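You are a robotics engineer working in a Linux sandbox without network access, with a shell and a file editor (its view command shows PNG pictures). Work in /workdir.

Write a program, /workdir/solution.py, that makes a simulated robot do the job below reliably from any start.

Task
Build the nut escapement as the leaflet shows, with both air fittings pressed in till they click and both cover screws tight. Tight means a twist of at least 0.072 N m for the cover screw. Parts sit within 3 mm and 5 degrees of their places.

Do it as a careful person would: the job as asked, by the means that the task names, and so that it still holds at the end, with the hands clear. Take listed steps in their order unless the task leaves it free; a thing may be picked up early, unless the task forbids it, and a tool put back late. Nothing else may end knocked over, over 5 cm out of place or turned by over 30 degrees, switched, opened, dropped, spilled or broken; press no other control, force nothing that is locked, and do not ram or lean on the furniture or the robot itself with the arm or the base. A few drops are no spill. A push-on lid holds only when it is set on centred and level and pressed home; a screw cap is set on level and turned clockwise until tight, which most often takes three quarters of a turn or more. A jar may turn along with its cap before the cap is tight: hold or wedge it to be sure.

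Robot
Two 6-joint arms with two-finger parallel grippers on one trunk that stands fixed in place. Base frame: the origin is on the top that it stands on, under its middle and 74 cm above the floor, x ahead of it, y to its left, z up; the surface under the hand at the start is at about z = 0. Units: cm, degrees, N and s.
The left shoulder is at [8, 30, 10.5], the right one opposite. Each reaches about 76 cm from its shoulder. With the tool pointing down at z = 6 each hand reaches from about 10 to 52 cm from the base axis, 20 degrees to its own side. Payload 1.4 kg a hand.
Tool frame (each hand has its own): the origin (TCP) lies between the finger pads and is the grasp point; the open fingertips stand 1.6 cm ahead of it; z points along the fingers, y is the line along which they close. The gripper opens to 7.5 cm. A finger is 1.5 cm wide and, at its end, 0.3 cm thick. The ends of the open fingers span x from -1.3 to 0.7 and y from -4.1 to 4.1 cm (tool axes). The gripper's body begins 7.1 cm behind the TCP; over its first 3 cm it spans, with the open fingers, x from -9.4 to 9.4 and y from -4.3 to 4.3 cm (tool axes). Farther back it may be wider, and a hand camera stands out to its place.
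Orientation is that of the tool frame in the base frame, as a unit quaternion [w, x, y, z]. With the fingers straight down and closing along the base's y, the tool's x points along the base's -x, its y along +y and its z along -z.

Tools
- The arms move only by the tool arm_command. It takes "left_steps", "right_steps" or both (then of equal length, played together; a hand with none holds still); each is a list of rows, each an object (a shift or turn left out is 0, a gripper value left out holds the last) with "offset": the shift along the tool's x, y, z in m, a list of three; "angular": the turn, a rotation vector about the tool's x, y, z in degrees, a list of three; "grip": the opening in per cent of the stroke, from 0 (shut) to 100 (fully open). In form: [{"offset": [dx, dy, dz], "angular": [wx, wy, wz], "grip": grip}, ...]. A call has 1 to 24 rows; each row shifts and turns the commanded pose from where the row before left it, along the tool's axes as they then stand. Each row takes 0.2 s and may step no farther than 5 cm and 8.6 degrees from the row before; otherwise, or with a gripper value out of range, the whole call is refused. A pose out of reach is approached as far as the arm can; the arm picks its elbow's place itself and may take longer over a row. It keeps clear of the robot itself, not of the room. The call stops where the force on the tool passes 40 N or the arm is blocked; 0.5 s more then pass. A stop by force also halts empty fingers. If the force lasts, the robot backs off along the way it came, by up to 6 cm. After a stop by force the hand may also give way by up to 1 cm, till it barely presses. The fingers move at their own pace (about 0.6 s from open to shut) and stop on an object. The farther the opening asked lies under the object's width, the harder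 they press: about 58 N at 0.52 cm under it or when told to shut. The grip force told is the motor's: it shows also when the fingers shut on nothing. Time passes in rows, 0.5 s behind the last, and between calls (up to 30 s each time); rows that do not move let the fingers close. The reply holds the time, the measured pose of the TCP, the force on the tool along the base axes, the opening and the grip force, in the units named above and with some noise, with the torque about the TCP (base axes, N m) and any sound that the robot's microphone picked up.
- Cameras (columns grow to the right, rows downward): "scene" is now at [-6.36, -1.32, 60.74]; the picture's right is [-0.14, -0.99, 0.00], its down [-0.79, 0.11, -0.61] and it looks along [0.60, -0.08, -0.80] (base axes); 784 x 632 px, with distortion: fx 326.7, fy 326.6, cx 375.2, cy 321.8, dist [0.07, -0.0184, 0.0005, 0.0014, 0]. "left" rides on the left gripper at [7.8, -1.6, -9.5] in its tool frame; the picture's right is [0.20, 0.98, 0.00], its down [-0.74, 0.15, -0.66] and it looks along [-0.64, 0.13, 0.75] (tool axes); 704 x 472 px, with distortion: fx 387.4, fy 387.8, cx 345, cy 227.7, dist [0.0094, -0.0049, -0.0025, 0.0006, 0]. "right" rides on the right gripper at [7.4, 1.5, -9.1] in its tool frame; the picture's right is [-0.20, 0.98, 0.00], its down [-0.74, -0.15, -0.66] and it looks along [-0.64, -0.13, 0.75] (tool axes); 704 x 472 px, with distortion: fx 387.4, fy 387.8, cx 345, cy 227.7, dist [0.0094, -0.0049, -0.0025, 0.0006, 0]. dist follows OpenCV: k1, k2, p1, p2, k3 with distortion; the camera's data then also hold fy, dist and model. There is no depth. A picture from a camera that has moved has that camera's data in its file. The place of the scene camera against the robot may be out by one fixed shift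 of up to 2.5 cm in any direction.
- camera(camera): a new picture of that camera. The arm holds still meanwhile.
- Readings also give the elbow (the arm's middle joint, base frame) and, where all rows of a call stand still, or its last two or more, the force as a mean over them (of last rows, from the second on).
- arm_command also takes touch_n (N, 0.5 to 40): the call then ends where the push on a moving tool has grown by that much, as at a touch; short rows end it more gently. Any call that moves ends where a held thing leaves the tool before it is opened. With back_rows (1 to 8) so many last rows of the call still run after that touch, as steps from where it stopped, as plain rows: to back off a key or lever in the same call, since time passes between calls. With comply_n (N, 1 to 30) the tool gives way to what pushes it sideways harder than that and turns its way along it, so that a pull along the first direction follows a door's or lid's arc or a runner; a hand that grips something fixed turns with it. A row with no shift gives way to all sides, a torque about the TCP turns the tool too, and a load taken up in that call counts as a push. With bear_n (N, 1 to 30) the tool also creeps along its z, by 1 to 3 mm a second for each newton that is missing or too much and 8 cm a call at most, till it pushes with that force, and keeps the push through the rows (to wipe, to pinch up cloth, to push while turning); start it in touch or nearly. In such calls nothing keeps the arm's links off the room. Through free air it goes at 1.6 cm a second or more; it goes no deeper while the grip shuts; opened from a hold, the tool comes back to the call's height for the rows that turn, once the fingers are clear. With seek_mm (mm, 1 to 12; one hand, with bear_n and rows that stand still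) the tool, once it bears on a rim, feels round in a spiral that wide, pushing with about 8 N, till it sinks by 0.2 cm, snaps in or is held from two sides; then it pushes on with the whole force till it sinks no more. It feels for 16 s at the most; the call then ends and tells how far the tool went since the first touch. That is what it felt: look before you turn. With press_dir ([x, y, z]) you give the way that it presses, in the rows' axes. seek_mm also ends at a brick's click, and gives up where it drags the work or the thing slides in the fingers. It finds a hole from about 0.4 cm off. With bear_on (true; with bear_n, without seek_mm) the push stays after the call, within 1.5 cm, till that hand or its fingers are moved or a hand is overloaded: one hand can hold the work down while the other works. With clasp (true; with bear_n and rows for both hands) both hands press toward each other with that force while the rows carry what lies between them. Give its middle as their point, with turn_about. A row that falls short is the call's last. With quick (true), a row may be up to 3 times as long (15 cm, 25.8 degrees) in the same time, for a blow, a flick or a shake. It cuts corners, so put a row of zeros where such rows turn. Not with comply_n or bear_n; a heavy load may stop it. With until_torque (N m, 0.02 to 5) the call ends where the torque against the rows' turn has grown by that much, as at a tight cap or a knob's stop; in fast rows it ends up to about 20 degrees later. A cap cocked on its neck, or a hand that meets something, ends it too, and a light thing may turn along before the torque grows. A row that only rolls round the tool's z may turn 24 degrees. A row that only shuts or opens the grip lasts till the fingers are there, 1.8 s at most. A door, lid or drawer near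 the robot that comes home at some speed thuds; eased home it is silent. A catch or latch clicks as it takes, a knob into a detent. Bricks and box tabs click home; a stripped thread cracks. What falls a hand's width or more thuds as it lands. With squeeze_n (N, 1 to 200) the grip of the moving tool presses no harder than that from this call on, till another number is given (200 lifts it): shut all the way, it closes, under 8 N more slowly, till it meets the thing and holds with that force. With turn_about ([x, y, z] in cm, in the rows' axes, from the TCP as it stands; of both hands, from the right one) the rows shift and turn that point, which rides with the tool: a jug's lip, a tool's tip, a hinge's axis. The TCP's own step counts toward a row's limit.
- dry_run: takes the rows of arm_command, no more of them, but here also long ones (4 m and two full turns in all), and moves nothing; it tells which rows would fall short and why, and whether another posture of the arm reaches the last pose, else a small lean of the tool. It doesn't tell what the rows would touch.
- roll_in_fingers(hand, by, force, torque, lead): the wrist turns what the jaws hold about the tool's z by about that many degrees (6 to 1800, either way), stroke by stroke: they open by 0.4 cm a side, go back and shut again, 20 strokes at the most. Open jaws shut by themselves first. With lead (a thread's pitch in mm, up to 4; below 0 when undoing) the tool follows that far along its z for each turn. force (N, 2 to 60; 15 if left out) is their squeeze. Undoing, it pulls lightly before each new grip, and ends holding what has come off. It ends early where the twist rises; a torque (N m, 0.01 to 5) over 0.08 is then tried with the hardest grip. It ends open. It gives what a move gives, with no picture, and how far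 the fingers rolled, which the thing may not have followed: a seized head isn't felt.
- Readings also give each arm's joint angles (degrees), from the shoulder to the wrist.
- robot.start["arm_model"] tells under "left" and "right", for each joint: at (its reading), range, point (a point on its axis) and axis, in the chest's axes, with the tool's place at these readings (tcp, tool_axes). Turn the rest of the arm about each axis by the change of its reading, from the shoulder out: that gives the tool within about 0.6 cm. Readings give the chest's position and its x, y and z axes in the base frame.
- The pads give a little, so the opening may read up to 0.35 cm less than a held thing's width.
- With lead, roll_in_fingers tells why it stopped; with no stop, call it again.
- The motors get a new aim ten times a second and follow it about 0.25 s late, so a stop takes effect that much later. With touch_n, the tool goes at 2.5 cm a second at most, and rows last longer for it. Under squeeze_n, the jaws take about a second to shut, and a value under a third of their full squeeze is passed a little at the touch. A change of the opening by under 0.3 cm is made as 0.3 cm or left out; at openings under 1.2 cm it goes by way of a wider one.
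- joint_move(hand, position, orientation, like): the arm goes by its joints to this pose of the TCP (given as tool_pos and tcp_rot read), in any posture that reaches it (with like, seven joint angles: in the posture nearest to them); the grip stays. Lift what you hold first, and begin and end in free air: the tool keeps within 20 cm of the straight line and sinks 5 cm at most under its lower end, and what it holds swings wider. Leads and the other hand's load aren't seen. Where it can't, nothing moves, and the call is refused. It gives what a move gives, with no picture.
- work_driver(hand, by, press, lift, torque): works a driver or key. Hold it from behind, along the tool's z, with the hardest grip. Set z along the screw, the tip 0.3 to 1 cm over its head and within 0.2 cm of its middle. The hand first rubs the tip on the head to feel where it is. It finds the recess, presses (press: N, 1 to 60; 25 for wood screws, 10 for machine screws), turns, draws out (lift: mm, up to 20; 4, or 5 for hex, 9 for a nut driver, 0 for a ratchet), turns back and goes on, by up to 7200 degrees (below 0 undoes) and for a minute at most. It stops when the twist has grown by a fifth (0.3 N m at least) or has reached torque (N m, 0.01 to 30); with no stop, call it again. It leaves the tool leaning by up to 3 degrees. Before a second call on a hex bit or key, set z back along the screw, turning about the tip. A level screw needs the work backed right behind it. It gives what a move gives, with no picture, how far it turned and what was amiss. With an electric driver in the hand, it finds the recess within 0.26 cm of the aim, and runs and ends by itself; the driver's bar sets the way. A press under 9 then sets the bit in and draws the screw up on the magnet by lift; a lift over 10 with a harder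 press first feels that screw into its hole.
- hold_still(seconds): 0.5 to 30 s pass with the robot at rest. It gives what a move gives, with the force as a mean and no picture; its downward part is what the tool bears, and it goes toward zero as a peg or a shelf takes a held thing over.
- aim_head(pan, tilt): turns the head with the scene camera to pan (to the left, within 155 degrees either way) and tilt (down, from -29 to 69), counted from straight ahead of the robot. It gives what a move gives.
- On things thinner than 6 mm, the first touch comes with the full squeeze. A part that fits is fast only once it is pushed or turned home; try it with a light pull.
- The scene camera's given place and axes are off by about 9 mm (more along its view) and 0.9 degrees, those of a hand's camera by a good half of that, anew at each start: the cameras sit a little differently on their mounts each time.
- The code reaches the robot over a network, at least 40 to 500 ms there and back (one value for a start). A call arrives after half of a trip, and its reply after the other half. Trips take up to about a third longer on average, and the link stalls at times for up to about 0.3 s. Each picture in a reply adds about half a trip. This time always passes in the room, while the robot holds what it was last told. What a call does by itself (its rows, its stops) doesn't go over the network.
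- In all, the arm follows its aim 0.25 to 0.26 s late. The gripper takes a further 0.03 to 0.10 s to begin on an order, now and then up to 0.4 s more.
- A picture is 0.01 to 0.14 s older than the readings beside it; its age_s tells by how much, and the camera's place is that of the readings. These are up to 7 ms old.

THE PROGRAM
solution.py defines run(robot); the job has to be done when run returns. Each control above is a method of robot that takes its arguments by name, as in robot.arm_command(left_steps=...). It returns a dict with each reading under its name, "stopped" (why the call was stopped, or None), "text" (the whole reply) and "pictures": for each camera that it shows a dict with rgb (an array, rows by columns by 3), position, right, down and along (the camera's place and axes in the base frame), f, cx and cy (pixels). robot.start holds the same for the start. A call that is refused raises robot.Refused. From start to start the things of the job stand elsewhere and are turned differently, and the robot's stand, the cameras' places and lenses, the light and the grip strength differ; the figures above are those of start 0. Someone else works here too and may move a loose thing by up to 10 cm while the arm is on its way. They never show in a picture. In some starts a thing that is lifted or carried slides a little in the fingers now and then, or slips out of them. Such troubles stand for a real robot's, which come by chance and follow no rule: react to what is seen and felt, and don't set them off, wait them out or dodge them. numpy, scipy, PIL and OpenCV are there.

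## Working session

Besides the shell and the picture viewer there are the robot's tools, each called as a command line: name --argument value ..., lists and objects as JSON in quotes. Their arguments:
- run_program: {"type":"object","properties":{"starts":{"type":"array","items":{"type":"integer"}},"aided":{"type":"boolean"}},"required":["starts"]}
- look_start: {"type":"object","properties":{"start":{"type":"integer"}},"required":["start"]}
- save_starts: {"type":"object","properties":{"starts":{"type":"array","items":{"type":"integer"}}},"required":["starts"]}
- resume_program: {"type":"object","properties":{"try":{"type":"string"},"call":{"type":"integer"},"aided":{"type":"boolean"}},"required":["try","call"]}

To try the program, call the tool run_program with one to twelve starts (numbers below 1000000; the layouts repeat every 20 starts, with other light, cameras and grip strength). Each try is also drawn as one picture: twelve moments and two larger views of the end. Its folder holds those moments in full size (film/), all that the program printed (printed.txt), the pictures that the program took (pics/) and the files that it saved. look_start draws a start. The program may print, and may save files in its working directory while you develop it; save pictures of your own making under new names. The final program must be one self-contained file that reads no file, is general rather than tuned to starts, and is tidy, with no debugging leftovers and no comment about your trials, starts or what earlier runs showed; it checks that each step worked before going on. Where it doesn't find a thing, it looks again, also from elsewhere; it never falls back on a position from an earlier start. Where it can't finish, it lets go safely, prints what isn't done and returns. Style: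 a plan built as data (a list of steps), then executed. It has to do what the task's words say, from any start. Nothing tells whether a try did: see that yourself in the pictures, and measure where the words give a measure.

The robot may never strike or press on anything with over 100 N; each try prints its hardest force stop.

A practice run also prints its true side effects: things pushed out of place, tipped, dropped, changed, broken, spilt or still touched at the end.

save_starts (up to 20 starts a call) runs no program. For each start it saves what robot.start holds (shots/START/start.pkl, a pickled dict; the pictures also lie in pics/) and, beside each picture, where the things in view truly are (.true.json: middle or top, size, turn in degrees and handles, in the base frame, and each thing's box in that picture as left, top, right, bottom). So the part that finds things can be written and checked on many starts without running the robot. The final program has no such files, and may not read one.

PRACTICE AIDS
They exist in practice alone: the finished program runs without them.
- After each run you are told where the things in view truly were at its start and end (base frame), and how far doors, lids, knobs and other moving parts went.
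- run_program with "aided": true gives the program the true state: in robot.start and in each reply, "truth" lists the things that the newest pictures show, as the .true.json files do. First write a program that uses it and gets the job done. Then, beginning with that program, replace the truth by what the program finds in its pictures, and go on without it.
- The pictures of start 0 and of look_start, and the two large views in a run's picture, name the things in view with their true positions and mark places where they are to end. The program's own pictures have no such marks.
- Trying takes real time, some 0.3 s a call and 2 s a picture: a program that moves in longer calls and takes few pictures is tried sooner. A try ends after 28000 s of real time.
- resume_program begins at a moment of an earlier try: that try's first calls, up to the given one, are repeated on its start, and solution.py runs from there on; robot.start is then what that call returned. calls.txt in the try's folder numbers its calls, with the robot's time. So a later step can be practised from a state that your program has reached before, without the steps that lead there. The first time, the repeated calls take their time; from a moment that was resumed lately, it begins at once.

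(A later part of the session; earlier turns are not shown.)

```bash
cd /workdir/dev; sed -n 270,530p g_work.py; cat h_run.py
```

```text
            spot = self.planner.better_hold(arm, *self.goal(step))
            if spot is None:
                return arm
            self.set_down(arm, spot)
        for _ in range(4):
            spot = self.take(thing, *self.goal(step))
            if spot is None:
                return self.holder()
            self.set_down(self.holder(), spot)
        raise Setback(f"no grasp takes the {thing.name} to its seat")

    def goal(self, step):
        """The poses in which the thing is let go, and how far above them it has to be held first."""
        return raised(self.seats(step), step.drop), step.entry - step.drop + 0.8

    def seats(self, step):
        """The poses in which the thing is in its place."""
        world, period = self.world, self.world.things[step.thing].period
        host = world.base.pose @ world.things[step.host].on_base if step.host else world.base.pose
        return np.array([host @ flat(*step.seat, yaw) for yaw in range(0, 360, period if period > 60 else 15)])

    def sight_seat(self, arm, step, index):
        """Measures the held thing and its seat in one picture."""
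        shot = self.look(arm)
        arm.held.measure(shot)
        if not self.world.locate_base(shot):
            raise Setback("the base isn't where it was")
        if step.host:
            self.world.locate_fitted(shot, self.world.things[step.host])
        return self.seats(step)[index]

    def height_over(self, arm, seat):
        return (arm.true_pose() @ arm.held.pose)[2, 3] - seat[2, 3]

    def enter(self, arm, step):
        """Starts the held thing onto its pins or into its hole. Returns its seat."""
        held, seats = arm.held, self.seats(step)
        grasp = held.grasp(arm)
        index = self.planner.seat_cost(Room(self.world, arm), held.thing, grasp, *self.goal(step))[1]
        seat = seats[index]
        self.trying = [(arm, arm.links_for(raised(seat, step.drop) @ grasp.tool))]
        across = unit((seat @ grasp.tool)[:3, 1] * (1, 1, 0))
        along = np.cross(across, Z) * (1 if (seat @ grasp.tool)[:3, 2] @ np.cross(across, Z) > 0 else -1)
        leaning = rotation(np.cross(Z, along) * step.lean)

        def placed(height, aside, tipped=leaning):
            return pose(seat[:3, 3] + aside + (step.entry + height) * Z, tipped @ seat[:3, :3])

        self.carry(arm, placed(1.0, 0.0))
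        tolerance = np.array([step.slack, step.slack, 0.12, 0.8, 0.8, math.degrees(step.slack / held.thing.shape.radius) + 0.1])
        for attempt, offset in enumerate(PECKS):
            aside = 2 * step.slack * np.array(offset) @ (along, across) + self.world.base.pose[:3, :3] @ step.aside
            for look in range(3 if attempt % 4 == 0 else 1):
                if attempt % 4 == 0:
                    seat = self.sight_seat(arm, step, index)
                meeting = arm.links_for(placed(0.01 * step.lean - 0.05, aside - 0.015 * step.lean * along) @ inverse(held.pose))
                point = held.pose[:3, 3]
                sinking = -np.eye(6)[1] / joint_effects(arm.shoulder, meeting, apply(tool_pose(arm.shoulder, meeting), point))[2, 1]
                ready = arm.true_pose(meeting - 0.35 * sinking)
                far = norm(arm.miss(ready, point)[:3])
                if far > 0.4:
                    self.insist(arm, arm.glide(raised(ready, 0.08), 0.5))
                arm.trim(ready, point, tolerance, 6)
                self.insist(arm, True)
                if look and far < 0.2:
                    break
            start = arm.links()
            self.insist(arm, arm.follow([start + sinking * drop for drop in np.linspace(0.15, 0.9, 5)], rest=2)[0])
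            if step.lean:
                self.insist(arm, arm.glide(placed(-0.5, aside + 0.25 * along) @ inverse(held.pose), 0.1, free=False))
                self.insist(arm, arm.glide(placed(-0.9, aside, np.eye(3)) @ inverse(held.pose), 0.5, free=False))
            if self.height_over(arm, seat) < step.entry - (0.45 if step.lean else 0.3):
                return seat
            self.insist(arm, arm.follow([arm.links() - 0.5 * sinking] * bool(step.lean) + [start], rest=2)[0])
        raise Setback(f"the {step.thing} doesn't go in")

    def lower(self, arm, seat):
        """Takes the held thing down to its seat bit by bit, rocking it where it binds. Tells whether it got there."""
        goal, pushes = seat @ inverse(arm.held.pose), [0.25, 0.25, 0.5, 0.5, 0.9, 1.4]
        for _ in range(16):
            target = max(self.height_over(arm, seat) - 0.8, -0.12)
            self.insist(arm, arm.glide(raised(goal, target), 0.35, free=False))
            height = self.height_over(arm, seat)
            if height < 0.15 or not pushes:
                break
            if height > target + 0.27:
                middle = arm.links_near(raised(goal, height - pushes.pop(0)))
                rocking = [middle + (0, 0, 0, 1.2 * math.cos(angle), 1.2 * math.sin(angle), 0) for angle in np.arange(12) * np.pi / 3]
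                self.insist(arm, arm.follow(rocking + [middle])[0])
        return height < 0.15

    def confirm(self, arm, step):
        """Lets go and looks whether the thing sits in its place."""
        thing = arm.held.thing
        self.let_go(arm)
        arm.grip(STROKE)
        shot = self.look(arm)
        self.world.locate_base(shot)
        if not self.world.sits(shot, thing, self.seats(step)):
            raise Setback(f"the {step.thing} doesn't sit in its place")

    def seated(self, step):
        """Looks whether a thing that was lost or let go near its seat has ended in it."""
        thing, seats = self.world.things[step.thing], self.seats(step)
        spot = thing.last_spot if thing.pose is None else thing.middle
        shot = spot is not None and norm((spot - seats[0, :3, 3])[:2]) < 5 and self.look_at(seats[0, :3, 3], 18.0)
        return bool(shot) and self.world.locate_base(shot) and self.world.sits(shot, thing, seats)

    # -- The steps --------------------------------------------------------------

    def put_on(self, step):
        if self.world.things[step.thing].fitted:
            return
        arm = self.fetch(step)
        self.lower(arm, self.enter(arm, step))
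        self.confirm(arm, step)

    def slide_in(self, step):
        """Lowers the thing along the side of its channel, well off the stop, and then slides it up against that."""
        if self.world.things[step.thing].fitted:
            return
        arm = self.fetch(step)
        seat = self.enter(arm, step)
        axes = self.world.base.pose[:3, :3]
        self.lower(arm, shift(*axes @ (0.2, 0.4, 0)) @ seat)
        self.insist(arm, arm.glide(shift(*axes @ (0.05, -0.4, 0.03)) @ seat @ inverse(arm.held.pose), 0.15, free=False))
        self.confirm(arm, step)

    def press_in(self, step):
        """Stands a fitting in its hole, grips it anew from above and presses till it clicks."""
        thing, spent = self.world.things[step.thing], []
        if not thing.fitted and not self.heard("snap"):
            arm = self.fetch(step)
            self.enter(arm, step)
            self.confirm(arm, step)
        while not self.heard("snap"):
            grasp = len(spent) < 3 and self.planner.from_above(thing, round_grips(1.9, 1.15), spent)
            if not grasp:
                raise Setback(f"the {thing.name} doesn't click")
            arm, goal = grasp.arm, thing.pose @ grasp.tool
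            self.trying = [(arm, arm.links_for(goal))]
            self.go(arm, Room(self.world, arm).hover(goal))
            self.close_on(thing, grasp)
            spent.append(arm.true_pose()[:3, 1])
            self.press(arm)
            self.confirm(arm, step)
        if not thing.fitted:
            self.world.fix(thing, self.seats(step)[0])

    def press(self, arm):
        """Presses the held thing straight down, harder and harder, till it clicks."""
        start, give = arm.links(), arm.give(arm.held.pose[:3, 3], -Z)
        for low, high in itertools.pairwise((0, 8, 14, 18, 22, 26, 31)):
            self.insist(arm, arm.follow([start + force * give for force in np.linspace(low, high, 4)[1:]], rest=2)[0])
            if self.heard("snap"):
                break
        self.insist(arm, arm.follow([start + force * give for force in np.linspace(high, 2.0, 5)[1:]])[0])

    def screw_in(self, step):
        """Stands a screw in its hole and turns it with the fingertips till it is down and they feel it tight."""
        world, thing = self.world, self.world.things[step.thing]
        if not thing.fitted:
            arm = self.fetch(step)
            self.lower(arm, raised(self.enter(arm, step), step.drop))
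            self.confirm(arm, step)
        arm, yaws = self.planner.stroke(thing, self.seats(step)[0, :3, 3] + (SHANK - THREAD) * Z)
        if arm is None:
            raise Setback(f"there is no room to turn the {thing.name}")

        def circle(height):
            return circling(self.seats(step)[0, :3, 3] + (SHANK - THREAD + height) * Z, yaws)

        self.go(arm, Room(world, arm).hover(circle(0.0)[0]), STROKE)
        self.insist(arm, arm.glide(circle(3.0)[0]))
        world.check(self.look(arm), thing)
        idle = self.twist(arm, circle(3.0))
        world.check(self.look(arm), thing)
        self.insist(arm, arm.follow(arm.links_for(circle(3.0))[::-1], TURNING_GAP)[0])
        depth, twists, sure = 0.12, [], False
        for stroke in range(MOST_STROKES):
            left = thing.pose[2, 3] - self.seats(step)[0, 2, 3] + THREAD
            if not sure or left < 0.05 or stroke % 4 == 0:
                self.insist(arm, arm.glide(circle(left + 0.5)[0], 0.7))
                world.locate_base(self.look(arm))
            arm.trim(circle(left + 0.35)[0], PAD, np.array([0.12, 0.12, 0.15, 1.5, 1.5, 5.0]), 3)
            self.insist(arm, arm.glide(circle(left - depth)[0], 0.25, free=False))
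            arm.grip(0.0)
            twist = self.twist(arm, circle(max(left - depth, -0.08))) - idle if arm.opening > 0.55 else 0.0
            sure = arm.opening > 0.55
            log("stroke", stroke, "left %.2f depth %.2f twist %.3f idle %.3f" % (left, depth, twist, idle), sure, arm.opening, DBG["screw"](arm, thing))
            if sure:
                thing.sink(world.base, min(left, PITCH * (yaws[0] - yaws[-1]) / 360))
            if sure and left < 0.01:
                twists.append(twist)
            depth = min(depth + 0.07 * (not sure or left < 0.01 and twist < FIRM_TWIST), 0.45)
            arm.grip(TURNING_GAP)
            if sum(each > FIRM_TWIST for each in twists) >= 2:
                break
            back = arm.links_for(circle(left + 0.35))
            self.insist(arm, arm.follow(back[int(np.abs(back - arm.links())[:, 5].argmin())::-1])[0])
        self.rise(arm)
        arm.grip(STROKE)
        shot = self.look(arm)
        world.locate_base(shot)
        if max(twists, default=0.0) < TIGHT + 0.015 or not world.shows(shot, thing, raised(self.seats(step)[0], -THREAD))[0]:
            raise Setback(f"the {thing.name} isn't tight")

    def twist(self, arm, tools):
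        """Turns the hand through these poses and tells the mean torque against that, in N m."""
        torques = []
        for part in np.array_split(arm.links_for(tools[1:]), 3):
            if not arm.follow(part)[0]:
                return 0.0
            torques.append(arm.reply[arm.side + "_moment"][2])
        return float(np.mean(torques))

    def withdraw(self):
        """Takes note of what the fingers have lost, and gets the hands clear of the work."""
        for arm in self.arms:
            if arm.held and arm.opening < arm.held.grip.width - 0.55:
                arm.held.thing.last_spot = arm.true_pose()[:3, 3] * (1, 1, 0)
                arm.held = None
                arm.change_load()
            if not arm.held:
                arm.grip(min(arm.opening + 0.8, STROKE))
            self.rise(arm)

    def recover(self, step):
        """Makes ready for another attempt, which is to go about it another way if there is one."""
        self.planner.failed += self.trying
        self.trying, arm = [], self.holder()
        if arm and self.heard("snap"):
            self.let_go(arm)
        self.withdraw()
        if step.seat and not self.holder() and not self.world.things[step.thing].fitted:
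            self.seated(step)

    def finish(self):
        """Puts back what is still held and parks the arms."""
        try:
            if self.holder():
                self.withdraw()
            if self.holder():
                self.set_down(self.holder(), self.holder().held.origin)
            self.park()
        except Setback as setback:
            print(f"The hands aren't clear: {setback}.")


VIEW_ROLLS = (0, 70, -70)
SHANK, THREAD, PITCH = 3.5, 0.45, 0.08
TIGHT, FIRM_TWIST, MOST_STROKES = 0.072, 0.115, 26
PECKS = [(0, 0), (0, 0), (1, 0), (-1, 0), (0, 0), (0, 1), (0, -1), (2, 0), (-2, 0), (1, 1), (-1, -1), (1, -1), (-1, 1)]
from g_work import *


# ---------------------------------------------------------------------------
# The plan
# ---------------------------------------------------------------------------

class Step:
    """'seat' is the thing's place on its host (the base, if none is named), and 'entry' how far above that it first
    meets pins or a hole. 'slack' is how exactly it is to be aimed, and 'aside' how far off the seat."""

    def __init__(self, skill, thing, seat=None, entry=0.0, slack=0.0, host=None, aside=(0, 0, 0), lean=0.0, drop=0.0):
        self.skill, self.thing, self.seat, self.entry, self.slack = skill, thing, seat, entry, slack
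        self.host, self.aside, self.lean, self.drop = host, np.array(aside, float), lean, drop


PLAN = [Step(Worker.survey, "base"),
        Step(Worker.put_on, "plate", (-2.75, -3.25, 1.8), 2.5, 0.05),
        Step(Worker.put_on, "first rail", (-2.75, -4.9, 2.6), 1.7, 0.05),
        Step(Worker.put_on, "second rail", (-2.75, -1.6, 2.6), 1.7, 0.05),
        Step(Worker.put_on, "guide", (6.8, -2.45, 1.8), 1.4, 0.05),
        Step(Worker.slide_in, "shuttle", (4.5, -2.0, 1.8), 1.8, 0.035, aside=(0.04, 0.3, 0)),
        Step(Worker.put_on, "cylinder", (4.5, 4.75, 1.8), 1.2, 0.05),
        Step(Worker.press_in, "first fitting", (0, -1.3, 2.0), 0.8, 0.06, host="cylinder", lean=11.0),
        Step(Worker.press_in, "second fitting", (0, 1.3, 2.0), 0.8, 0.06, host="cylinder", lean=11.0),
        Step(Worker.put_on, "cover", (-2.75, -3.25, 3.6), 0.85, 0.05, aside=(-0.06, 0, 0)),
        Step(Worker.screw_in, "first screw", (0, -1.65, -2.25), 3.05, 0.035, host="cover", drop=0.5),
        Step(Worker.screw_in, "second screw", (0, 1.65, -2.25), 3.05, 0.035, host="cover", drop=0.5),
        Step(Worker.put_on, "sensor", (2.6, 0, 0.1), 1.7, 0.035, host="cover")]
ATTEMPTS = 5


def carry_out(worker, step):
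    worker.begin()
    for attempt in range(ATTEMPTS):
        try:
            if attempt:
                worker.recover(step)
            step.skill(worker, step)
            return True
        except Setback as setback:
            print(f"Setback: {setback}.")
    return False


def run(robot):
    worker = Worker(robot)
    left = list(itertools.dropwhile(lambda step: carry_out(worker, step), PLAN))
    worker.finish()
    print("Not done: " + ", ".join(step.thing for step in left) + "." if left else "The escapement is built.")
```

```bash
cd /workdir/dev; cat x_debug.py; cat fake.py; cat t17.py; cat st.py; cat ed.py; cat t43.py t44.py t45.py
```

```text
import pickle,time,traceback,warnings
np.set_printoptions(suppress=True,linewidth=220,precision=2)
LOG=open('log.txt','w');DBG={'n':0,'items':[],'shot':None,'w':None}
def log(*a):
    w=DBG['w'];t=max(x.reply['time'] for x in w.arms) if w else 0
    print('%6.1f #%d'%(t,DBG['n']),*a,file=LOG,flush=True)
def _flush():
    sh=DBG['shot']
    if sh is None: return
    im=cv2.resize(sh.picture.rgb[:,:,::-1],None,fx=2,fy=2,interpolation=cv2.INTER_CUBIC)
    for k,(view,T) in enumerate(DBG['items']):
        for u in view.edges(T)[2]:
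            c=(u+.5)*2-.5;cv2.circle(im,(int(c[0]*16),int(c[1]*16)),12,[(0,255,0),(255,0,255),(0,255,255),(255,255,0)][k%4],-1,cv2.LINE_AA,4)
    if sh.arm: im=cv2.rotate(im,cv2.ROTATE_180)
    cv2.putText(im,str(DBG['n']),(5,28),0,1,(0,255,255),2);cv2.imwrite('o%03d.jpg'%DBG['n'],im,[1,88]);DBG['items']=[];DBG['shot']=None
def wrapm(cls,name,before=None,after=None):
    f=getattr(cls,name)
    def g(self,*a,**k):
        if before: before(self,*a,**k)
        r=f(self,*a,**k)
        if after: after(r,self,*a,**k)
        return r
    setattr(cls,name,g)
def _state(w):
    return dict(values=w.errors.values.copy(),spread=w.errors.spread.copy(),anchor=w.base_anchor,mats=w.mats,bare=w.bare.copy(),
        things={n:(t.pose,t.stance,t.on_base,t.confirmed,t.last_spot) for n,t in w.things.items()},
        arms=[(a.joints.copy(),a.play,a.opening,a.camera,a.held and (a.held.thing.name,a.held.pose,a.held.settled,a.held.grip.__dict__),a.shoulder) for a in w.arms])
def _look(r,self,arm=None):
    _flush();DBG['n']+=1;DBG['shot']=r;p=r.picture
    d=dict(rgb=cv2.imencode('.png',p.rgb)[1],f=p.focal[0],fy=p.focal[1],cx=p.centre[0],cy=p.centre[1],dist=p.lens,position=r.stated[:3,3],right=r.stated[:3,0],down=r.stated[:3,1],along=r.stated[:3,2])
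    pickle.dump(dict(pic=d,cam=arm.side if arm else 'scene',state=_state(self.world)),open('s%03d.pkl'%DBG['n'],'wb'))
wrapm(Worker,'look',after=_look)
def fs(s): return 'sup %.2f in %.2f out %.2f vis %.2f'%(s.match.support,s.inner,s.outer,s.match.in_sight)
def _acc(r,self,th,s):
    if s.shot is DBG['shot']: DBG['items'].append((s.view,s.match.seen))
    log('  seen',th.name,th.middle,'yaw %.0f tilt %.0f'%(yaw_of(th.pose),tilt_of(th.pose)),fs(s),'loose'*(s.stance is None))
wrapm(World,'accept',after=_acc)
def _base(r,self,s):
    DBG['items'].append((s.view,s.match.seen));log('  base',s.change,fs(s),'n',s.match.count,'sd',np.sqrt(np.diag(s.match.spread))[:3].round(3).tolist())
wrapm(World,'take_base',after=_base)
wrapm(Thing,'forget',before=lambda self:traceback.extract_stack()[-3].name in('sits','close_on') or log('  forget',self.name))
def _screw(arm,thing):
    c=thing.middle;t=sorted([t for t in arm.reply.get('truth') or () if t['name']=='cover screw'],key=lambda t:norm(c-t['centre']))[:1]
    return [(t['centre'][2],t['yaw']) for t in t]
DBG['screw']=_screw
wrapm(World,'shows',after=lambda r,self,shot,th,seat:th in self.screws and log('  shows',r[0],r[1] is not None and twist_of(inverse(seat)@r[1])))
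def tru(th,P,w):
    key=th.name.split()[-1];T=[t for t in DBG.get('truth') or () if t['name'].split()[-1]==key]
    if not T: return ''
    c=apply(P,th.shape.middle);t=min(T,key=lambda t:norm(c-t['centre']));b=w.base.pose
    k=[t for t in DBG['truth0'] if t['name']=='escapement base'];bt=flat(*(k[0]['centre'][:2] if k else b[:2,3]),yaw=k[0]['yaw'] if k else -90)
    return 'true err %s tilt %.1f/%d'%((apply(inverse(b),c)-apply(inverse(bt),t['centre'])).round(2),tilt_of(P),t['tilt'])
def _meas(r,self,shot):
    DBG['items'].append((r[0],r[1].seen));o=self.__dict__.setdefault('_first',self.settled);c=shift(*-PAD)
    log('  held',self.thing.name,twist_of(c@self.pose@inverse(c@o)),'sup %.2f n %d'%(r[1].support,r[1].count),'open',shot.arm.opening,tru(self.thing,shot.arm.true_pose()@self.pose,DBG['w']))
wrapm(Held,'measure',after=_meas)
def _sits(r,self,shot,th,seats):
    if th.pose is None: return log('SITS',th.name,r)
    T=inverse(shot.camera())@th.pose;v=self.view(shot,th,th.pose);DBG['items'].append((v,T));seat=max(seats,key=lambda e:np.trace(e[:3,:3].T@th.pose[:3,:3]))
    log('SITS',th.name,r,twist_of(inverse(seat)@th.pose),'sup %.2f'%fit([v],T,T,FIXED*.01,1).support)
wrapm(World,'sits',after=_sits)
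def _fitted(r,self,shot,th):
    DBG['items'].append((self.view(shot,th,th.pose),inverse(shot.camera())@th.pose));log('  host',th.name,twist_of(th.on_base))
wrapm(World,'locate_fitted',after=_fitted)
def _call(r,self,control,**k):
    DBG['calls']=DBG.get('calls',0)+1
    DBG.setdefault('moves',[]).append((self.side,r['time'],self.aim.copy(),self.joints.copy(),self.held and self.held.thing.name,len(k.get(self.side+'_steps',())),self.force,self.opening))
    extra=[l for l in r['text'].split('\n') if l and not l.startswith(('left','right','chest','head pan','time','stopped','stops so'))]
    if r['stopped'] or control not in('arm_command','joint_move') or extra: log('  CALL',control,r['stopped'],'|',extra)
wrapm(Arm,'call',after=_call)
wrapm(Arm,'trim',before=lambda self,*a:DBG.update(c0=DBG.get('calls',0)),after=lambda r,self,g,p,t,n=5:log('  trim',bool(r),DBG['calls']-DBG['c0'],self.miss(g,p),*(('bias',self.lag[:,0],'fr',self.lag[:,1]) if not r else ())))
wrapm(Worker,'height_over',after=lambda r,self,arm,seat:DBG.get('hc')!=DBG['calls'] and not DBG.update(hc=DBG['calls']) and log('  height %.2f'%r,'off',twist_of(inverse(seat)@arm.true_pose()@arm.held.pose),'lag',arm.aim-arm.joints,'F',arm.force))
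def _nm(r,self,th,*a): log('  plan',th.name,r[0] and (r[0].arm.side,r[0].grip.point,'tilt %.0f'%tilt_of(th.pose@r[0].tool@turn(X,180)),r[0].arm.links_for(th.pose@r[0].tool).round()),r[2],None if r[2] else r[1][:3,3])
wrapm(Planner,'next_move',after=_nm)
for _n in('put_on','slide_in','close_on','set_down','enter','let_go','recover','sweep','press_in','screw_in'):
    if hasattr(Worker,_n): wrapm(Worker,_n,before=lambda self,*a,_n=_n,**k:log(_n.upper()))
wrapm(Worker,'close_on',after=lambda r,self,th,g:log('  closed',g.arm.opening,g.grip.width))
wrapm(Worker,'__init__',after=lambda r,self,robot:DBG.update(w=self.world))
wrapm(Setback,'__init__',before=lambda self,m:log('SETBACK',m))
_run=run
def run(robot):
    t0=time.process_time();cam=robot.camera;DBG['truth0']=list(robot.start.get('truth') or ())
    def camera(**k):
        r=cam(**k);DBG['truth']=r.get('truth');DBG['truth0']+=[t for t in r.get('truth') or () if t['name']=='escapement base'];return r
    robot.camera=camera
    try: _run(robot)
    except Exception: log(traceback.format_exc());print(traceback.format_exc()[-600:])
    pickle.dump(DBG.get('moves'),open('moves.pkl','wb'));_flush();w=DBG['w'];print('fitted',sum(t.fitted for t in w.things.values()),'pics',DBG['n'],'cpu %.0f'%(time.process_time()-t0))
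# control-flow smoke test: ideal kinematic robot, vision replaced by beliefs
from t17 import *
import h_run,g_work,random
from h_run import *
class Fake:
    class Refused(Exception): pass
    def __init__(s,st):
        s.start=st;s.t=0;s.P={};s.op={'left':7.5,'right':7.5};s.width=0;s.say='';s.mz=.05;s.calls=0;s.slip=0
        for k in s.op:
            w,x,y,z=st[k+'_tcp_rot'];s.P[k]=pose(st[k+'_tool_pos'],Rotation.from_quat([x,y,z,w]).as_matrix())
        s.cam={k:inverse(s.P[k])@stated_pose(st['pictures'][k]) for k in s.op}
    def reply(s,stopped=None):
        r={'time':s.t,'stopped':stopped,'text':'x '+s.say};s.say='';s.calls+=1
        for k,o in(('left',1),('right',-1)):
            P=s.P[k];x,y,z,w=Rotation.from_matrix(P[:3,:3]).as_quat();q=joint_angles(s.sh[k],P);q[[0,4,5]]*=-o;q[4]+=90
            r.update({k+'_tool_pos':P[:3,3].tolist(),k+'_tcp_rot':[w,x,y,z],k+'_joint angles':np.insert(q,2,0),k+'_opening':s.op[k],k+'_wrist_force':[0,0,0],k+'_moment':[0,0,s.mz]})
        return r
    def arm_command(s,**a):
        for k in s.op:
            rows=a.get(k+'_steps',());assert len(rows)<=24
            for row in rows:
                assert norm(row['offset'])<=.05 and norm(row['angular'])<=8.6,row
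                s.P[k]=s.P[k]@from_twist(np.r_[np.array(row['offset'])*100,row['angular']]);s.t+=.2
                if 'grip' in row: s.op[k]=max(row['grip']*.075,s.width*(row['grip']<5))
            if rows and any(x.held and x.side==k for x in s.w.arms) and random.random()<s.slip: s.op[k]=0;return s.reply('left the tool')
        s.t+=.8;return s.reply()
    def joint_move(s,hand,position,orientation):
        w,x,y,z=orientation;s.P[hand]=pose(position,Rotation.from_quat([x,y,z,w]).as_matrix());return s.reply()
    def dry_run(s,**a): return {'text':'every row is in reach'}
    def aim_head(s,**a): return s.reply()
    def camera(s,camera):
        p=dict(s.start['pictures'][camera])
        if camera!='scene':
            C=s.P[camera]@s.cam[camera];p.update(position=C[:3,3],right=C[:3,0],down=C[:3,1],along=C[:3,2])
        return {'pictures':{camera:p},'text':''}
import d_arm
d_arm.FRICTION_LAG[:]=.001;d_arm.AZIMUTH_PLAY=0.
def go(lay,slip=0):
    R=Fake(pickle.load(open(f'/workdir/shots/{lay}/start.pkl','rb')));R.slip=slip;B=build(lay)
    for n,t in B.things.items():
        if t.pose is None and n.split()[-1] in GRIPS: t.pose,t.stance=flat(20,B.base.pose[1,3]-14)@t.stable[0],t.stable[0]
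    def survey(k,step):
        R.w=w=k.world;R.sh={a.side:a.shoulder for a in w.arms}
        for n,t in B.things.items(): w.things[n].pose,w.things[n].stance=t.pose,t.stance
        bare(w);k.park()
    PLAN[0].skill=survey
    def review(w,shot,wanted=None):
        if wanted.pose is None: wanted.pose,wanted.stance=flat(20,w.base.pose[1,3]-14,0,random.random()*360)@wanted.stable[0],wanted.stable[0]
        wanted.confirmed=True;bare(w)
    World.review=review;World.check=lambda *a:None;World.locate_base=lambda *a:True;World.locate_fitted=lambda *a:None
    World.shows=lambda w,shot,th,seat:(True,seat) if th.pose is not None else (False,None);Held.measure=lambda *a:None
    if not hasattr(Worker,'_c'): Worker._c,Worker._p,Worker._t=Worker.close_on,Worker.press,Worker.twist
    def close_on(k,th,g): R.width=g.grip.width;k._c(th,g)
    def press(k,arm): R.say='heard: snap';k._p(arm)
    def twist(k,arm,tools):
        R.width=.88;R.mz=.25 if arm.opening<1 else .05;return k._t(arm,tools)
    Worker.close_on,Worker.press,Worker.twist=close_on,press,twist
    g_work.log=lambda *a:None;g_work.DBG={'screw':lambda *a:0}
    t0=time.time();run(R);print(lay,'t',round(R.t),'calls',R.calls,'cpu %.0f'%(time.time()-t0),flush=True)
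if __name__=='__main__':
    for a in sys.argv[2:]: go(int(a),float(sys.argv[1]))
from mock import *
from f_plan import *
from truth import things
import sys
SEAT={'plate':((-2.75,-3.25,1.8),3.3),'first rail':((-2.75,-4.9,2.6),2.5),'second rail':((-2.75,-1.6,2.6),2.5),'guide':((6.8,-2.45,1.8),2.2),'shuttle':((4.5,-2,1.8),2.6),'cylinder':((4.5,4.75,1.8),2),
'first fitting':((4.5,3.45,3.8),1.6),'second fitting':((4.5,6.05,3.8),1.6),'cover':((-2.75,-3.25,3.6),1.65),'first screw':((-2.75,-4.9,1.85),3.35),'second screw':((-2.75,-1.6,1.85),3.35),'sensor':((-.15,-3.25,3.7),2.4)}
YB={}
def build(s):
    st=pickle.load(open(f'/workdir/shots/{s}/start.pkl','rb'));w=World(Rob(st));T=things(s);used=set()
    for th in w.things.values():
        for i,t in enumerate(T):
            if t['name']==tname(th.name) and i not in used:
                used.add(i)
                if 'fitting' in th.name:
                    th.stance=th.stances[0];P=turn(Z,t['yaw']+90)@th.stance;th.pose=shift(*(np.array(t['centre'])-apply(P,th.shape.middle))*[1,1,0])@P
                else:
                    th.pose=truth_pose(t,th)
                    if t['tilt']>3: th.pose[2,3]=1.2
                    th.stance=shift(z=th.pose[2,3])
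                break
    if w.base.pose is None:
        y=w.things['stand'].pose[1,3]+23.7 if w.things['stand'].pose is not None else 2.2
        w.base.pose=flat(w.things['stand'].pose[0,3]-5.2,y,yaw=-90)
    if w.things['leaflet'].pose is None: w.things['leaflet'].pose=flat(66.5,w.base.pose[1,3],yaw=-90)
    return w
def bare(w):
    P=TABLE.reshape(-1,3)+[0,0,.3];b=(abs(P[:,1]-w.base.pose[1,3])<60)&(P[:,0]>10)
    for t in w.known():
        c=apply(t.pose,t.shape.corners)[:,:2];h=ConvexHull(c).equations;b&=(P[:,:2]@h[:,:2].T+h[:,2]).max(1)>.5
    w.bare=b.reshape(w.bare.shape)
if __name__=='__main__':
  for s in range(int(sys.argv[1]),int(sys.argv[2])):
    w=build(s);pl=Planner(w);out=[];t0=time.time()
    for n,(p,rise) in SEAT.items():
        th=w.things[n];seats=np.array([w.base.pose@shift(*p)@turn(Z,a) for a in np.arange(0,360,th.period if th.period>60 else 15)])
        txt=n.split()[-1][:3]+':'
        if th.pose is None: th.pose=seats[0];continue
        for k in range(3):
            bare(w);g,dest,final=pl.next_move(th,seats,rise)
            if g is None: txt+='FAIL%s'%th.middle.round();break
            txt+=g.arm.side[0].upper()+'%.0f'%tilt_of(th.pose@g.tool@turn(X,180))
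            th.pose=dest
            if final: break
            th.stance=th.stance if 'fit' in n else UPRIGHT;txt+='>'
        th.pose=seats[0];out.append(txt)
    print(s,'%.0f'%w.base.pose[1,3],' '.join(out),'%.0fs'%(time.time()-t0),flush=True)
from dbg import *
from h_run import *
class Rob:
    def __init__(s,start): s.start=start
_start=pickle.load(open('/workdir/shots/0/start.pkl','rb'))
def state(run,n):
    """worker, shot as they were just after look n"""
    d=pickle.load(open(glob.glob(f'/workdir/runs/{run}*')[0]+f'/s{n:03d}.pkl','rb'));s=d['state']
    k=Worker(Rob(_start));w=k.world
    w.errors.values,w.errors.spread,w.base_anchor,w.mats,w.bare=s['values'],s['spread'],s['anchor'],s['mats'],s['bare']
    for n_,(p,st,ob,c,ls) in s['things'].items():
        t=w.things[n_];t.pose,t.stance,t.on_base,t.confirmed,t.last_spot=p,st,ob,c,ls
    for a,(q,pl,op,cam,h,sh) in zip(w.arms,s['arms']):
        a.joints,a.play,a.opening,a.camera,a.shoulder=q,pl,op,cam,sh;a.aim=q.copy();a.reading=tool_pose(sh,q)
        if h:
            g=Grip((0,0,0),X,1);g.__dict__.update(h[3]);a.held=Held(w.things[h[0]],g,h[1]);a.held.settled=h[2]
    pic=dict(d['pic']);pic['rgb']=cv2.imdecode(pic['rgb'],1)
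    arm={'left':w.arms[0],'right':w.arms[1]}.get(d['cam'])
    return k,Shot(pic,w.mats[d['cam']],w.errors,w.arms,arm)
def sub(f,a,b,n=1):
    f='/workdir/dev/'+f
    t=open(f).read();assert t.count(a)>=1,(f,a);assert n==0 or t.count(a)==1,('many',f,a);open(f,'w').write(t.replace(a,b))
def cut(f,a,b,new):
    """replace from a up to (not incl.) b"""
    f='/workdir/dev/'+f
    t=open(f).read();assert t.count(a)==1,(t.count(a),a);i=t.index(a);j=t.index(b,i+1) if b else len(t);open(f,'w').write(t[:i]+new+t[j:])
from st import *
import sys
ims=[]
for n in map(int,sys.argv[2].split(',')):
    k,sh=state(sys.argv[1],n);arm=sh.arm;h=arm.held
    v,m=h.measure(sh)
    print(n,'support',m.support,'pose',twist_of(shift(*-PAD)@h.pose@shift(z=3.65)@turn(X,180)))
    px=v.edges(m.seen)[2];c=px.mean(0).astype(int)
    im=sh.picture.rgb[c[1]-65:c[1]+65,c[0]-40:c[0]+40,::-1];im=cv2.resize(im,None,fx=7,fy=7,interpolation=cv2.INTER_CUBIC);im0=im.copy()
    for u in px:
        q=(u-(c-(40,65))+.5)*7-.5;cv2.circle(im,(int(q[0]),int(q[1])),2,(0,255,0),-1)
    ims+=[cv2.rotate(im,cv2.ROTATE_180)]
cv2.imwrite('/workdir/tmp/a.png',np.hstack(ims))
from st import *
k,sh=state('025_start56',16);w=k.world;th=w.things['plate']
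print([ (a.side,a.joints.round(),a.shoulder) for a in w.arms])
print([(t.name,t.middle.round(1).tolist(),round(yaw_of(t.pose))) for t in w.known() if norm(t.middle-th.middle)<20])
pl=k.planner;rooms=pl.rooms();out=[]
for cost,g in pl.within_reach(th,th.guess()):
    T=th.guess()@g.tool;e=rooms[g.arm].ease(T,g.grip.width+1,th,th.guess())
    if e[0]>0.3:
        q=g.arm.links_for(T);print(g.arm.side,g.grip.point[0],'%.1f'%cost,q.round(),'tilt %.0f'%tilt_of(T@turn(X,180)),'ease %.2f %.2f'%e);out.append((g.arm.side,q.round(1).tolist()))
print(out)
from st import *
k,sh=state('025_start56',16);w=k.world;th=w.things['plate'];pl=k.planner
a=w.arms[1];pl.failed=[(a,np.array([79,32,90,17,-10,-11.]))]*6+[(a,np.array([79,35,81,33,-8,-12.]))]*6
seats,rise=k.goal(PLAN[1]);rooms=pl.rooms();placed=th.guess()
starts=[(c+pl.pick_crowding(rooms[g.arm],th,g,placed),g) for c,g in pl.within_reach(th,placed)];starts=sorted([s for s in starts if s[0]<1e9],key=lambda s:s[0])
for c,g in starts: print('%.1f'%c,g.arm.side,g.grip.point,tilt_of(placed@g.tool@turn(X,180)),pl.seat_cost(rooms[g.arm],th,g,seats,rise))
r=pl.staging(th,placed,starts,seats,rise);print(r[0],r[1] and r[1].arm.side,r[2])
cv2.imwrite('/workdir/tmp/a.png',cv2.resize(w.bare[::-1,::-1].astype(np.uint8)*255,None,fx=6,fy=6,interpolation=0))
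```

```bash
cd /workdir/runs; for d in 025_*; do echo "== $d"; grep -E "SETBACK|SITS.*True|Trace|Error" $d/log.txt | sed -E 's/ \[.*//' | awk '{$1=$1};1' | sed -E 's/SITS (.*) True/+\1/; s/SETBACK/!/; s/^([0-9]+)\.[0-9]/\1/' | tr '\n' ';' | cut -c1-900; echo; done
```

```text
== 025_start40
132 #17 +plate;212 #22 +first rail;260 #27 +second rail;329 #32 +guide;413 #37 +shuttle;469 #42 +cylinder;587 #50 +first fitting;626 #52 +first fitting;779 #62 +second fitting;818 #64 +second fitting;900 #69 +cover;935 #74 ! no grasp fits the first screw where it lies;962 #78 ! no grasp fits the first screw where it lies;995 #83 ! no grasp fits the first screw where it lies;1020 #86 ! no grasp fits the first screw where it lies;1049 #89 ! the fingers missed the first screw;

== 025_start42
203 #22 +plate;252 #27 +first rail;306 #32 +second rail;425 #41 +guide;535 #48 +shuttle;600 #53 +cylinder;662 #57 ! the first fitting slipped out of the fingers;769 #65 ! no grasp fits the first fitting where it lies;902 #76 ! the first fitting doesn't stay put;1029 #87 +first fitting;1064 #89 +first fitting;1198 #97 +second fitting;1237 #99 +second fitting;1295 #104 +cover;1350 #109 +first screw;1744 #123 ! no grasp fits the second screw where it lies;1816 #129 ! no grasp fits the second screw where it lies;1868 #134 ! the second screw has moved;1924 #139 ! the second screw has moved;1967 #141 ! the fingers missed the second screw;

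== 025_start44
178 #20 +plate;238 #25 +first rail;299 #30 +second rail;349 #35 +guide;403 #40 +shuttle;474 #46 +cylinder;663 #58 +first fitting;699 #60 +first fitting;934 #75 +second fitting;966 #77 +second fitting;1012 #82 +cover;1091 #87 +first screw;1777 #114 ! no grasp fits the second screw where it lies;1799 #117 ! no grasp fits the second screw where it lies;1820 #120 ! no grasp fits the second screw where it lies;1841 #123 ! no grasp fits the second screw where it lies;1862 #126 ! no grasp fits the second screw where it lies;

== 025_start47
137 #21 +plate;180 #27 +first rail;230 #32 +second rail;294 #37 +guide;350 #43 ! the shuttle doesn't sit in its place;354 #44 +shuttle;391 #49 +cylinder;454 #57 +first fitting;477 #59 +first fitting;545 #66 ! the left arm was stopped;557 #66 ! the left arm was stopped;568 #66 ! the left arm was stopped;580 #66 ! the left arm was stopped;594 #66 ! the left arm was stopped;

== 025_start50
265 #25 ! the plate doesn't sit in its place;286 #30 ! no grasp fits the plate where it lies;306 #35 ! no grasp fits the plate where it lies;334 #42 ! no grasp fits the plate where it lies;353 #47 ! no grasp fits the plate where it lies;

== 025_start51
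132 #18 +plate;176 #23 +first rail;219 #28 +second rail;298 #35 +guide;379 #41 +shuttle;405 #43 ! the cylinder slipped out of the fingers;457 #47 ! no grasp fits the cylinder where it lies;502 #50 ! no grasp fits the cylinder where it lies;546 #53 ! no grasp fits the cylinder where it lies;591 #56 ! no grasp fits the cylinder where it lies;

== 025_start52
110 #16 +plate;123 #18 ! the first rail slipped out of the fingers;186 #25 +first rail;254 #30 +second rail;300 #35 +guide;345 #40 +shuttle;375 #45 +cylinder;445 #53 +first fitting;472 #55 +first fitting;481 #57 ! the second fitting has moved;584 #68 +second fitting;610 #70 +second fitting;654 #75 +cover;823 #86 +first screw;1359 #111 ! the second screw doesn't go in;1493 #119 ! the second screw doesn't go in;1617 #127 ! the second screw doesn't go in;1738 #135 ! the second screw doesn't go in;1888 #144 ! the second screw doesn't go in;

== 025_start53
139 #20 +plate;171 #23 ! no grasp fits the first rail where it lies;195 #26 ! no grasp fits the first rail where it lies;233 #29 ! no grasp fits the first rail where it lies;259 #32 ! no grasp fits the first rail where it lies;288 #35 ! no grasp fits the first rail where it lies;

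== 025_start55
136 #16 +plate;179 #21 +first rail;226 #27 +second rail;261 #32 +guide;307 #37 +shuttle;358 #42 +cylinder;413 #49 +first fitting;441 #51 +first fitting;528 #58 ! the fingers missed the second fitting;561 #61 ! the fingers missed the second fitting;577 #63 ! the second fitting has moved;604 #66 ! the second fitting has moved;646 #70 ! no grasp fits the second fitting where it lies;

== 025_start56
104 #16 ! the plate doesn't stay put;108 #17 ! the plate doesn't stay put;121 #18 ! the plate doesn't stay put;133 #19 ! the plate doesn't stay put;146 #20 ! the plate doesn't stay put;

== 025_start57
221 #24 +plate;275 #30 +first rail;314 #35 +second rail;371 #41 +guide;447 #47 +shuttle;486 #52 +cylinder;583 #60 +first fitting;621 #62 +first fitting;720 #71 ! no grasp fits the second fitting where it lies;798 #77 ! the fingers missed the second fitting;813 #79 ! the second fitting has moved;872 #86 ! no grasp fits the second fitting where it lies;917 #90 ! no grasp fits the second fitting where it lies;

== 025_start59
123 #16 +plate;186 #22 +first rail;243 #27 +second rail;284 #32 +guide;333 #37 +shuttle;380 #42 +cylinder;501 #54 +first fitting;528 #56 +first fitting;784 #72 ! the second fitting doesn't stay put;850 #78 ! the second fitting has moved;925 #84 ! the second fitting has moved;941 #86 ! the second fitting has moved;978 #91 ! the second fitting has moved;
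```

```bash
cd /workdir/dev; cat dbg.py mock.py truth.py lf.sh mo.py | head -120
```

```text
from c_vision import *
from mont import mont
import pickle,glob,time
np.set_printoptions(suppress=True,linewidth=220,precision=2)
def overlay(items,sc=2,crop=None,rot=True,text=''):
    pic=items[0][0].picture
    im=cv2.resize(pic.rgb[:,:,::-1],None,fx=sc,fy=sc,interpolation=cv2.INTER_CUBIC);U=[]
    for k,(view,T) in enumerate(items):
        if T is None: continue
        uv=view.edges(T)[2];U.append(uv)
        for u in uv:
            c=((u+.5)*sc-.5);cv2.circle(im,(int(c[0]*16),int(c[1]*16)),11,[(0,255,0),(255,0,255),(0,255,255),(255,255,0)][k%4],-1,cv2.LINE_AA,4)
    if crop is not None:
        if np.isscalar(crop):
            c=(U[0].min(0)+U[0].max(0))/2 if U and len(U[0]) else pic.centre;h,w=pic.rgb.shape[:2]
            x0=int(np.clip(c[0]-crop/2,0,w-crop));y0=int(np.clip(c[1]-crop/2,0,h-crop));crop=(x0,y0,x0+crop,y0+crop)
        im=im[int(crop[1]*sc):int(crop[3]*sc),int(crop[0]*sc):int(crop[2]*sc)]
    im=cv2.rotate(im,cv2.ROTATE_180) if rot and pic.size[0]==704 else im.copy()
    cv2.putText(im,text,(3,14),0,.5,(0,255,255),1);return im
from dbg import *
from e_world import *
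LOGS=sorted(glob.glob('/workdir/runs/00[67]_start*/log.pkl'))
class Rob:
    def __init__(s,start): s.start=start
TN={'base':'escapement base','leaflet':'leaflet','guide':'red guide','plate':'brass wear plate','stand':'fitting stand','driver':'bench screwdriver','rail':'track rail','cover':'amber cover','plate rest':'plate rest','cover rest':'cover rest','holder':'screw holder','shuttle':'white shuttle','cylinder':'air cylinder','sensor':'orange sensor','fitting':'air fitting','screw':'cover screw'}
def tname(n): return TN[n.replace('first ','').replace('second ','')]
def load(p):
    d=pickle.load(open(p,'rb'));w=World(Rob(d['start']));L=d['log']
    for k,a in enumerate(w.arms):
        views=[]
        for e in L[3*k:3*k+3]:
            pic=Picture(e['pic'],w.mats[a.side]);pic.blind[385:]=1
            views.append(View(pic,fingers_shape(e['joints'][a.side][2])))
        exp=inverse(a.camera)
        a.camera=inverse(best_fit(views,exp,carried(spread_of(.35,.35,.9,.6,.6,.6),exp),6).seen)
    return d,w
def shot_of(w,e):
    for a in w.arms:
        q,pl,op=e['joints'][a.side];a.errors.drift(a.side,q-a.joints);a.joints,a.play,a.opening=q,pl,op
    arm={'left':w.arms[0],'right':w.arms[1]}.get(e['cam'])
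    return Shot(e['pic'],w.mats[e['cam']],w.errors,w.arms,arm)
def terr(d,thing,P=None):
    P=thing.pose if P is None else P
    c=apply(P,thing.shape.middle);T=[t for t in d['truth'] if t['name']==tname(thing.name)]
    if not T: return np.full(3,np.nan),np.nan
    t=min(T,key=lambda t:norm(c-t['centre']))
    per=thing.period
    return c-t['centre'],wrap((yaw_of(P)-t['yaw'])*360/per)*per/360
def allowed(s,m): return 4-m<s[0]<68+m and abs(s[1])<60+m
def calib(d,w,verbose=False,items=None):
    L=d['log'];sh=shot_of(w,L[6]);w.map_table(sh);s=w.search(sh,w.base,w.on_table,[UPRIGHT])
    w.base_anchor=flat(*s.pose[:2,3],yaw=yaw_of(s.pose));s=w.sight_base(sh,s.pose);s.teach();seen=set()
    for e in L:
        if e['tag']!='base': continue
        h=shot_of(w,e);t0=time.time();G=w.base_guess()
        if e['cam'] not in seen:
            C=Search(h.picture,h.camera(),h.blind,h.blind).candidates(w.base.shape,UPRIGHT,360,lambda s,m:norm(s[:2]-G[:2,3])<9+m,4)
            s=max((w.sight_base(h,c) for c in C+[None]),key=lambda s:s.score);seen.add(e['cam'])
        else: s=w.sight_base(h)
        if verbose: print(e['cam'],'chg',s.change,'surp %.1f'%surprise(s.change,s.prior),'sup %.2f in %.2f out %.2f vis %.2f'%(s.match.support,s.inner,s.outer,s.match.in_sight),'sd',np.sqrt(np.diag(s.match.spread)).round(3).tolist(),'%.1fs'%(time.time()-t0))
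        s.teach()
        if items is not None: items.append(overlay([(s.view,s.match.seen)],1))
    w.base.pose=w.base_guess()
    return sh

def restore(p):
    d=pickle.load(open(p,'rb'));w=World(Rob(d['start']))
    w.errors.values,w.errors.spread,w.base_anchor,P,C=pickle.load(open(p[:-7]+'state.pkl','rb'))
    for a,c in zip(w.arms,C): a.camera=c
    w.base.pose=w.base_guess();w.map_table(shot_of(w,d['log'][6]))
    return d,w
def truth_pose(t,th):
    if t['tilt']>45: return None
    return flat(*t['centre'][:2],t['foot_top_z'][0],yaw=t['yaw'])@shift(-th.shape.middle[0],-th.shape.middle[1])
import json,glob,pickle,numpy as np
def things(s):
    out={}
    for cam in('scene','left','right'):
        for t in json.load(open(f'/workdir/shots/{s}/pics/000_{cam}.true.json'))['things']: out[t['name'],tuple(t['centre'])]=t
    return list(out.values())
#!/bin/sh
# lf.sh run pattern t0 t1
grep -E "$2|SETBACK|CALL" /workdir/runs/$1*/log.txt | awk -v a=${3:-0} -v b=${4:-99999} '$1>=a && $1<=b' | sed 's/  */ /g; s/array//g; s/\[ /[/g; s/ \]/]/g; s/first /1/; s/second /2/; s/[()]//g; s/\.,/,/g; s/,//g' | cut -c1-${5:-150}
import sys,glob,cv2
from mont import mont
run=glob.glob(f'/workdir/runs/{sys.argv[1]}*')[0];ims=[]
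for n in sys.argv[2].split(','):
    im=cv2.imread(f'{run}/o{int(n):03d}.jpg')
    if len(sys.argv)>5:
        x0,y0,x1,y1=map(int,sys.argv[5].split(','));im=im[y0:y1,x0:x1].copy();cv2.putText(im,n,(5,28),0,1,(0,255,255),2)
    ims.append(im)
mont(ims,int(sys.argv[3]),'/workdir/tmp/a.png',float(sys.argv[4]))
```

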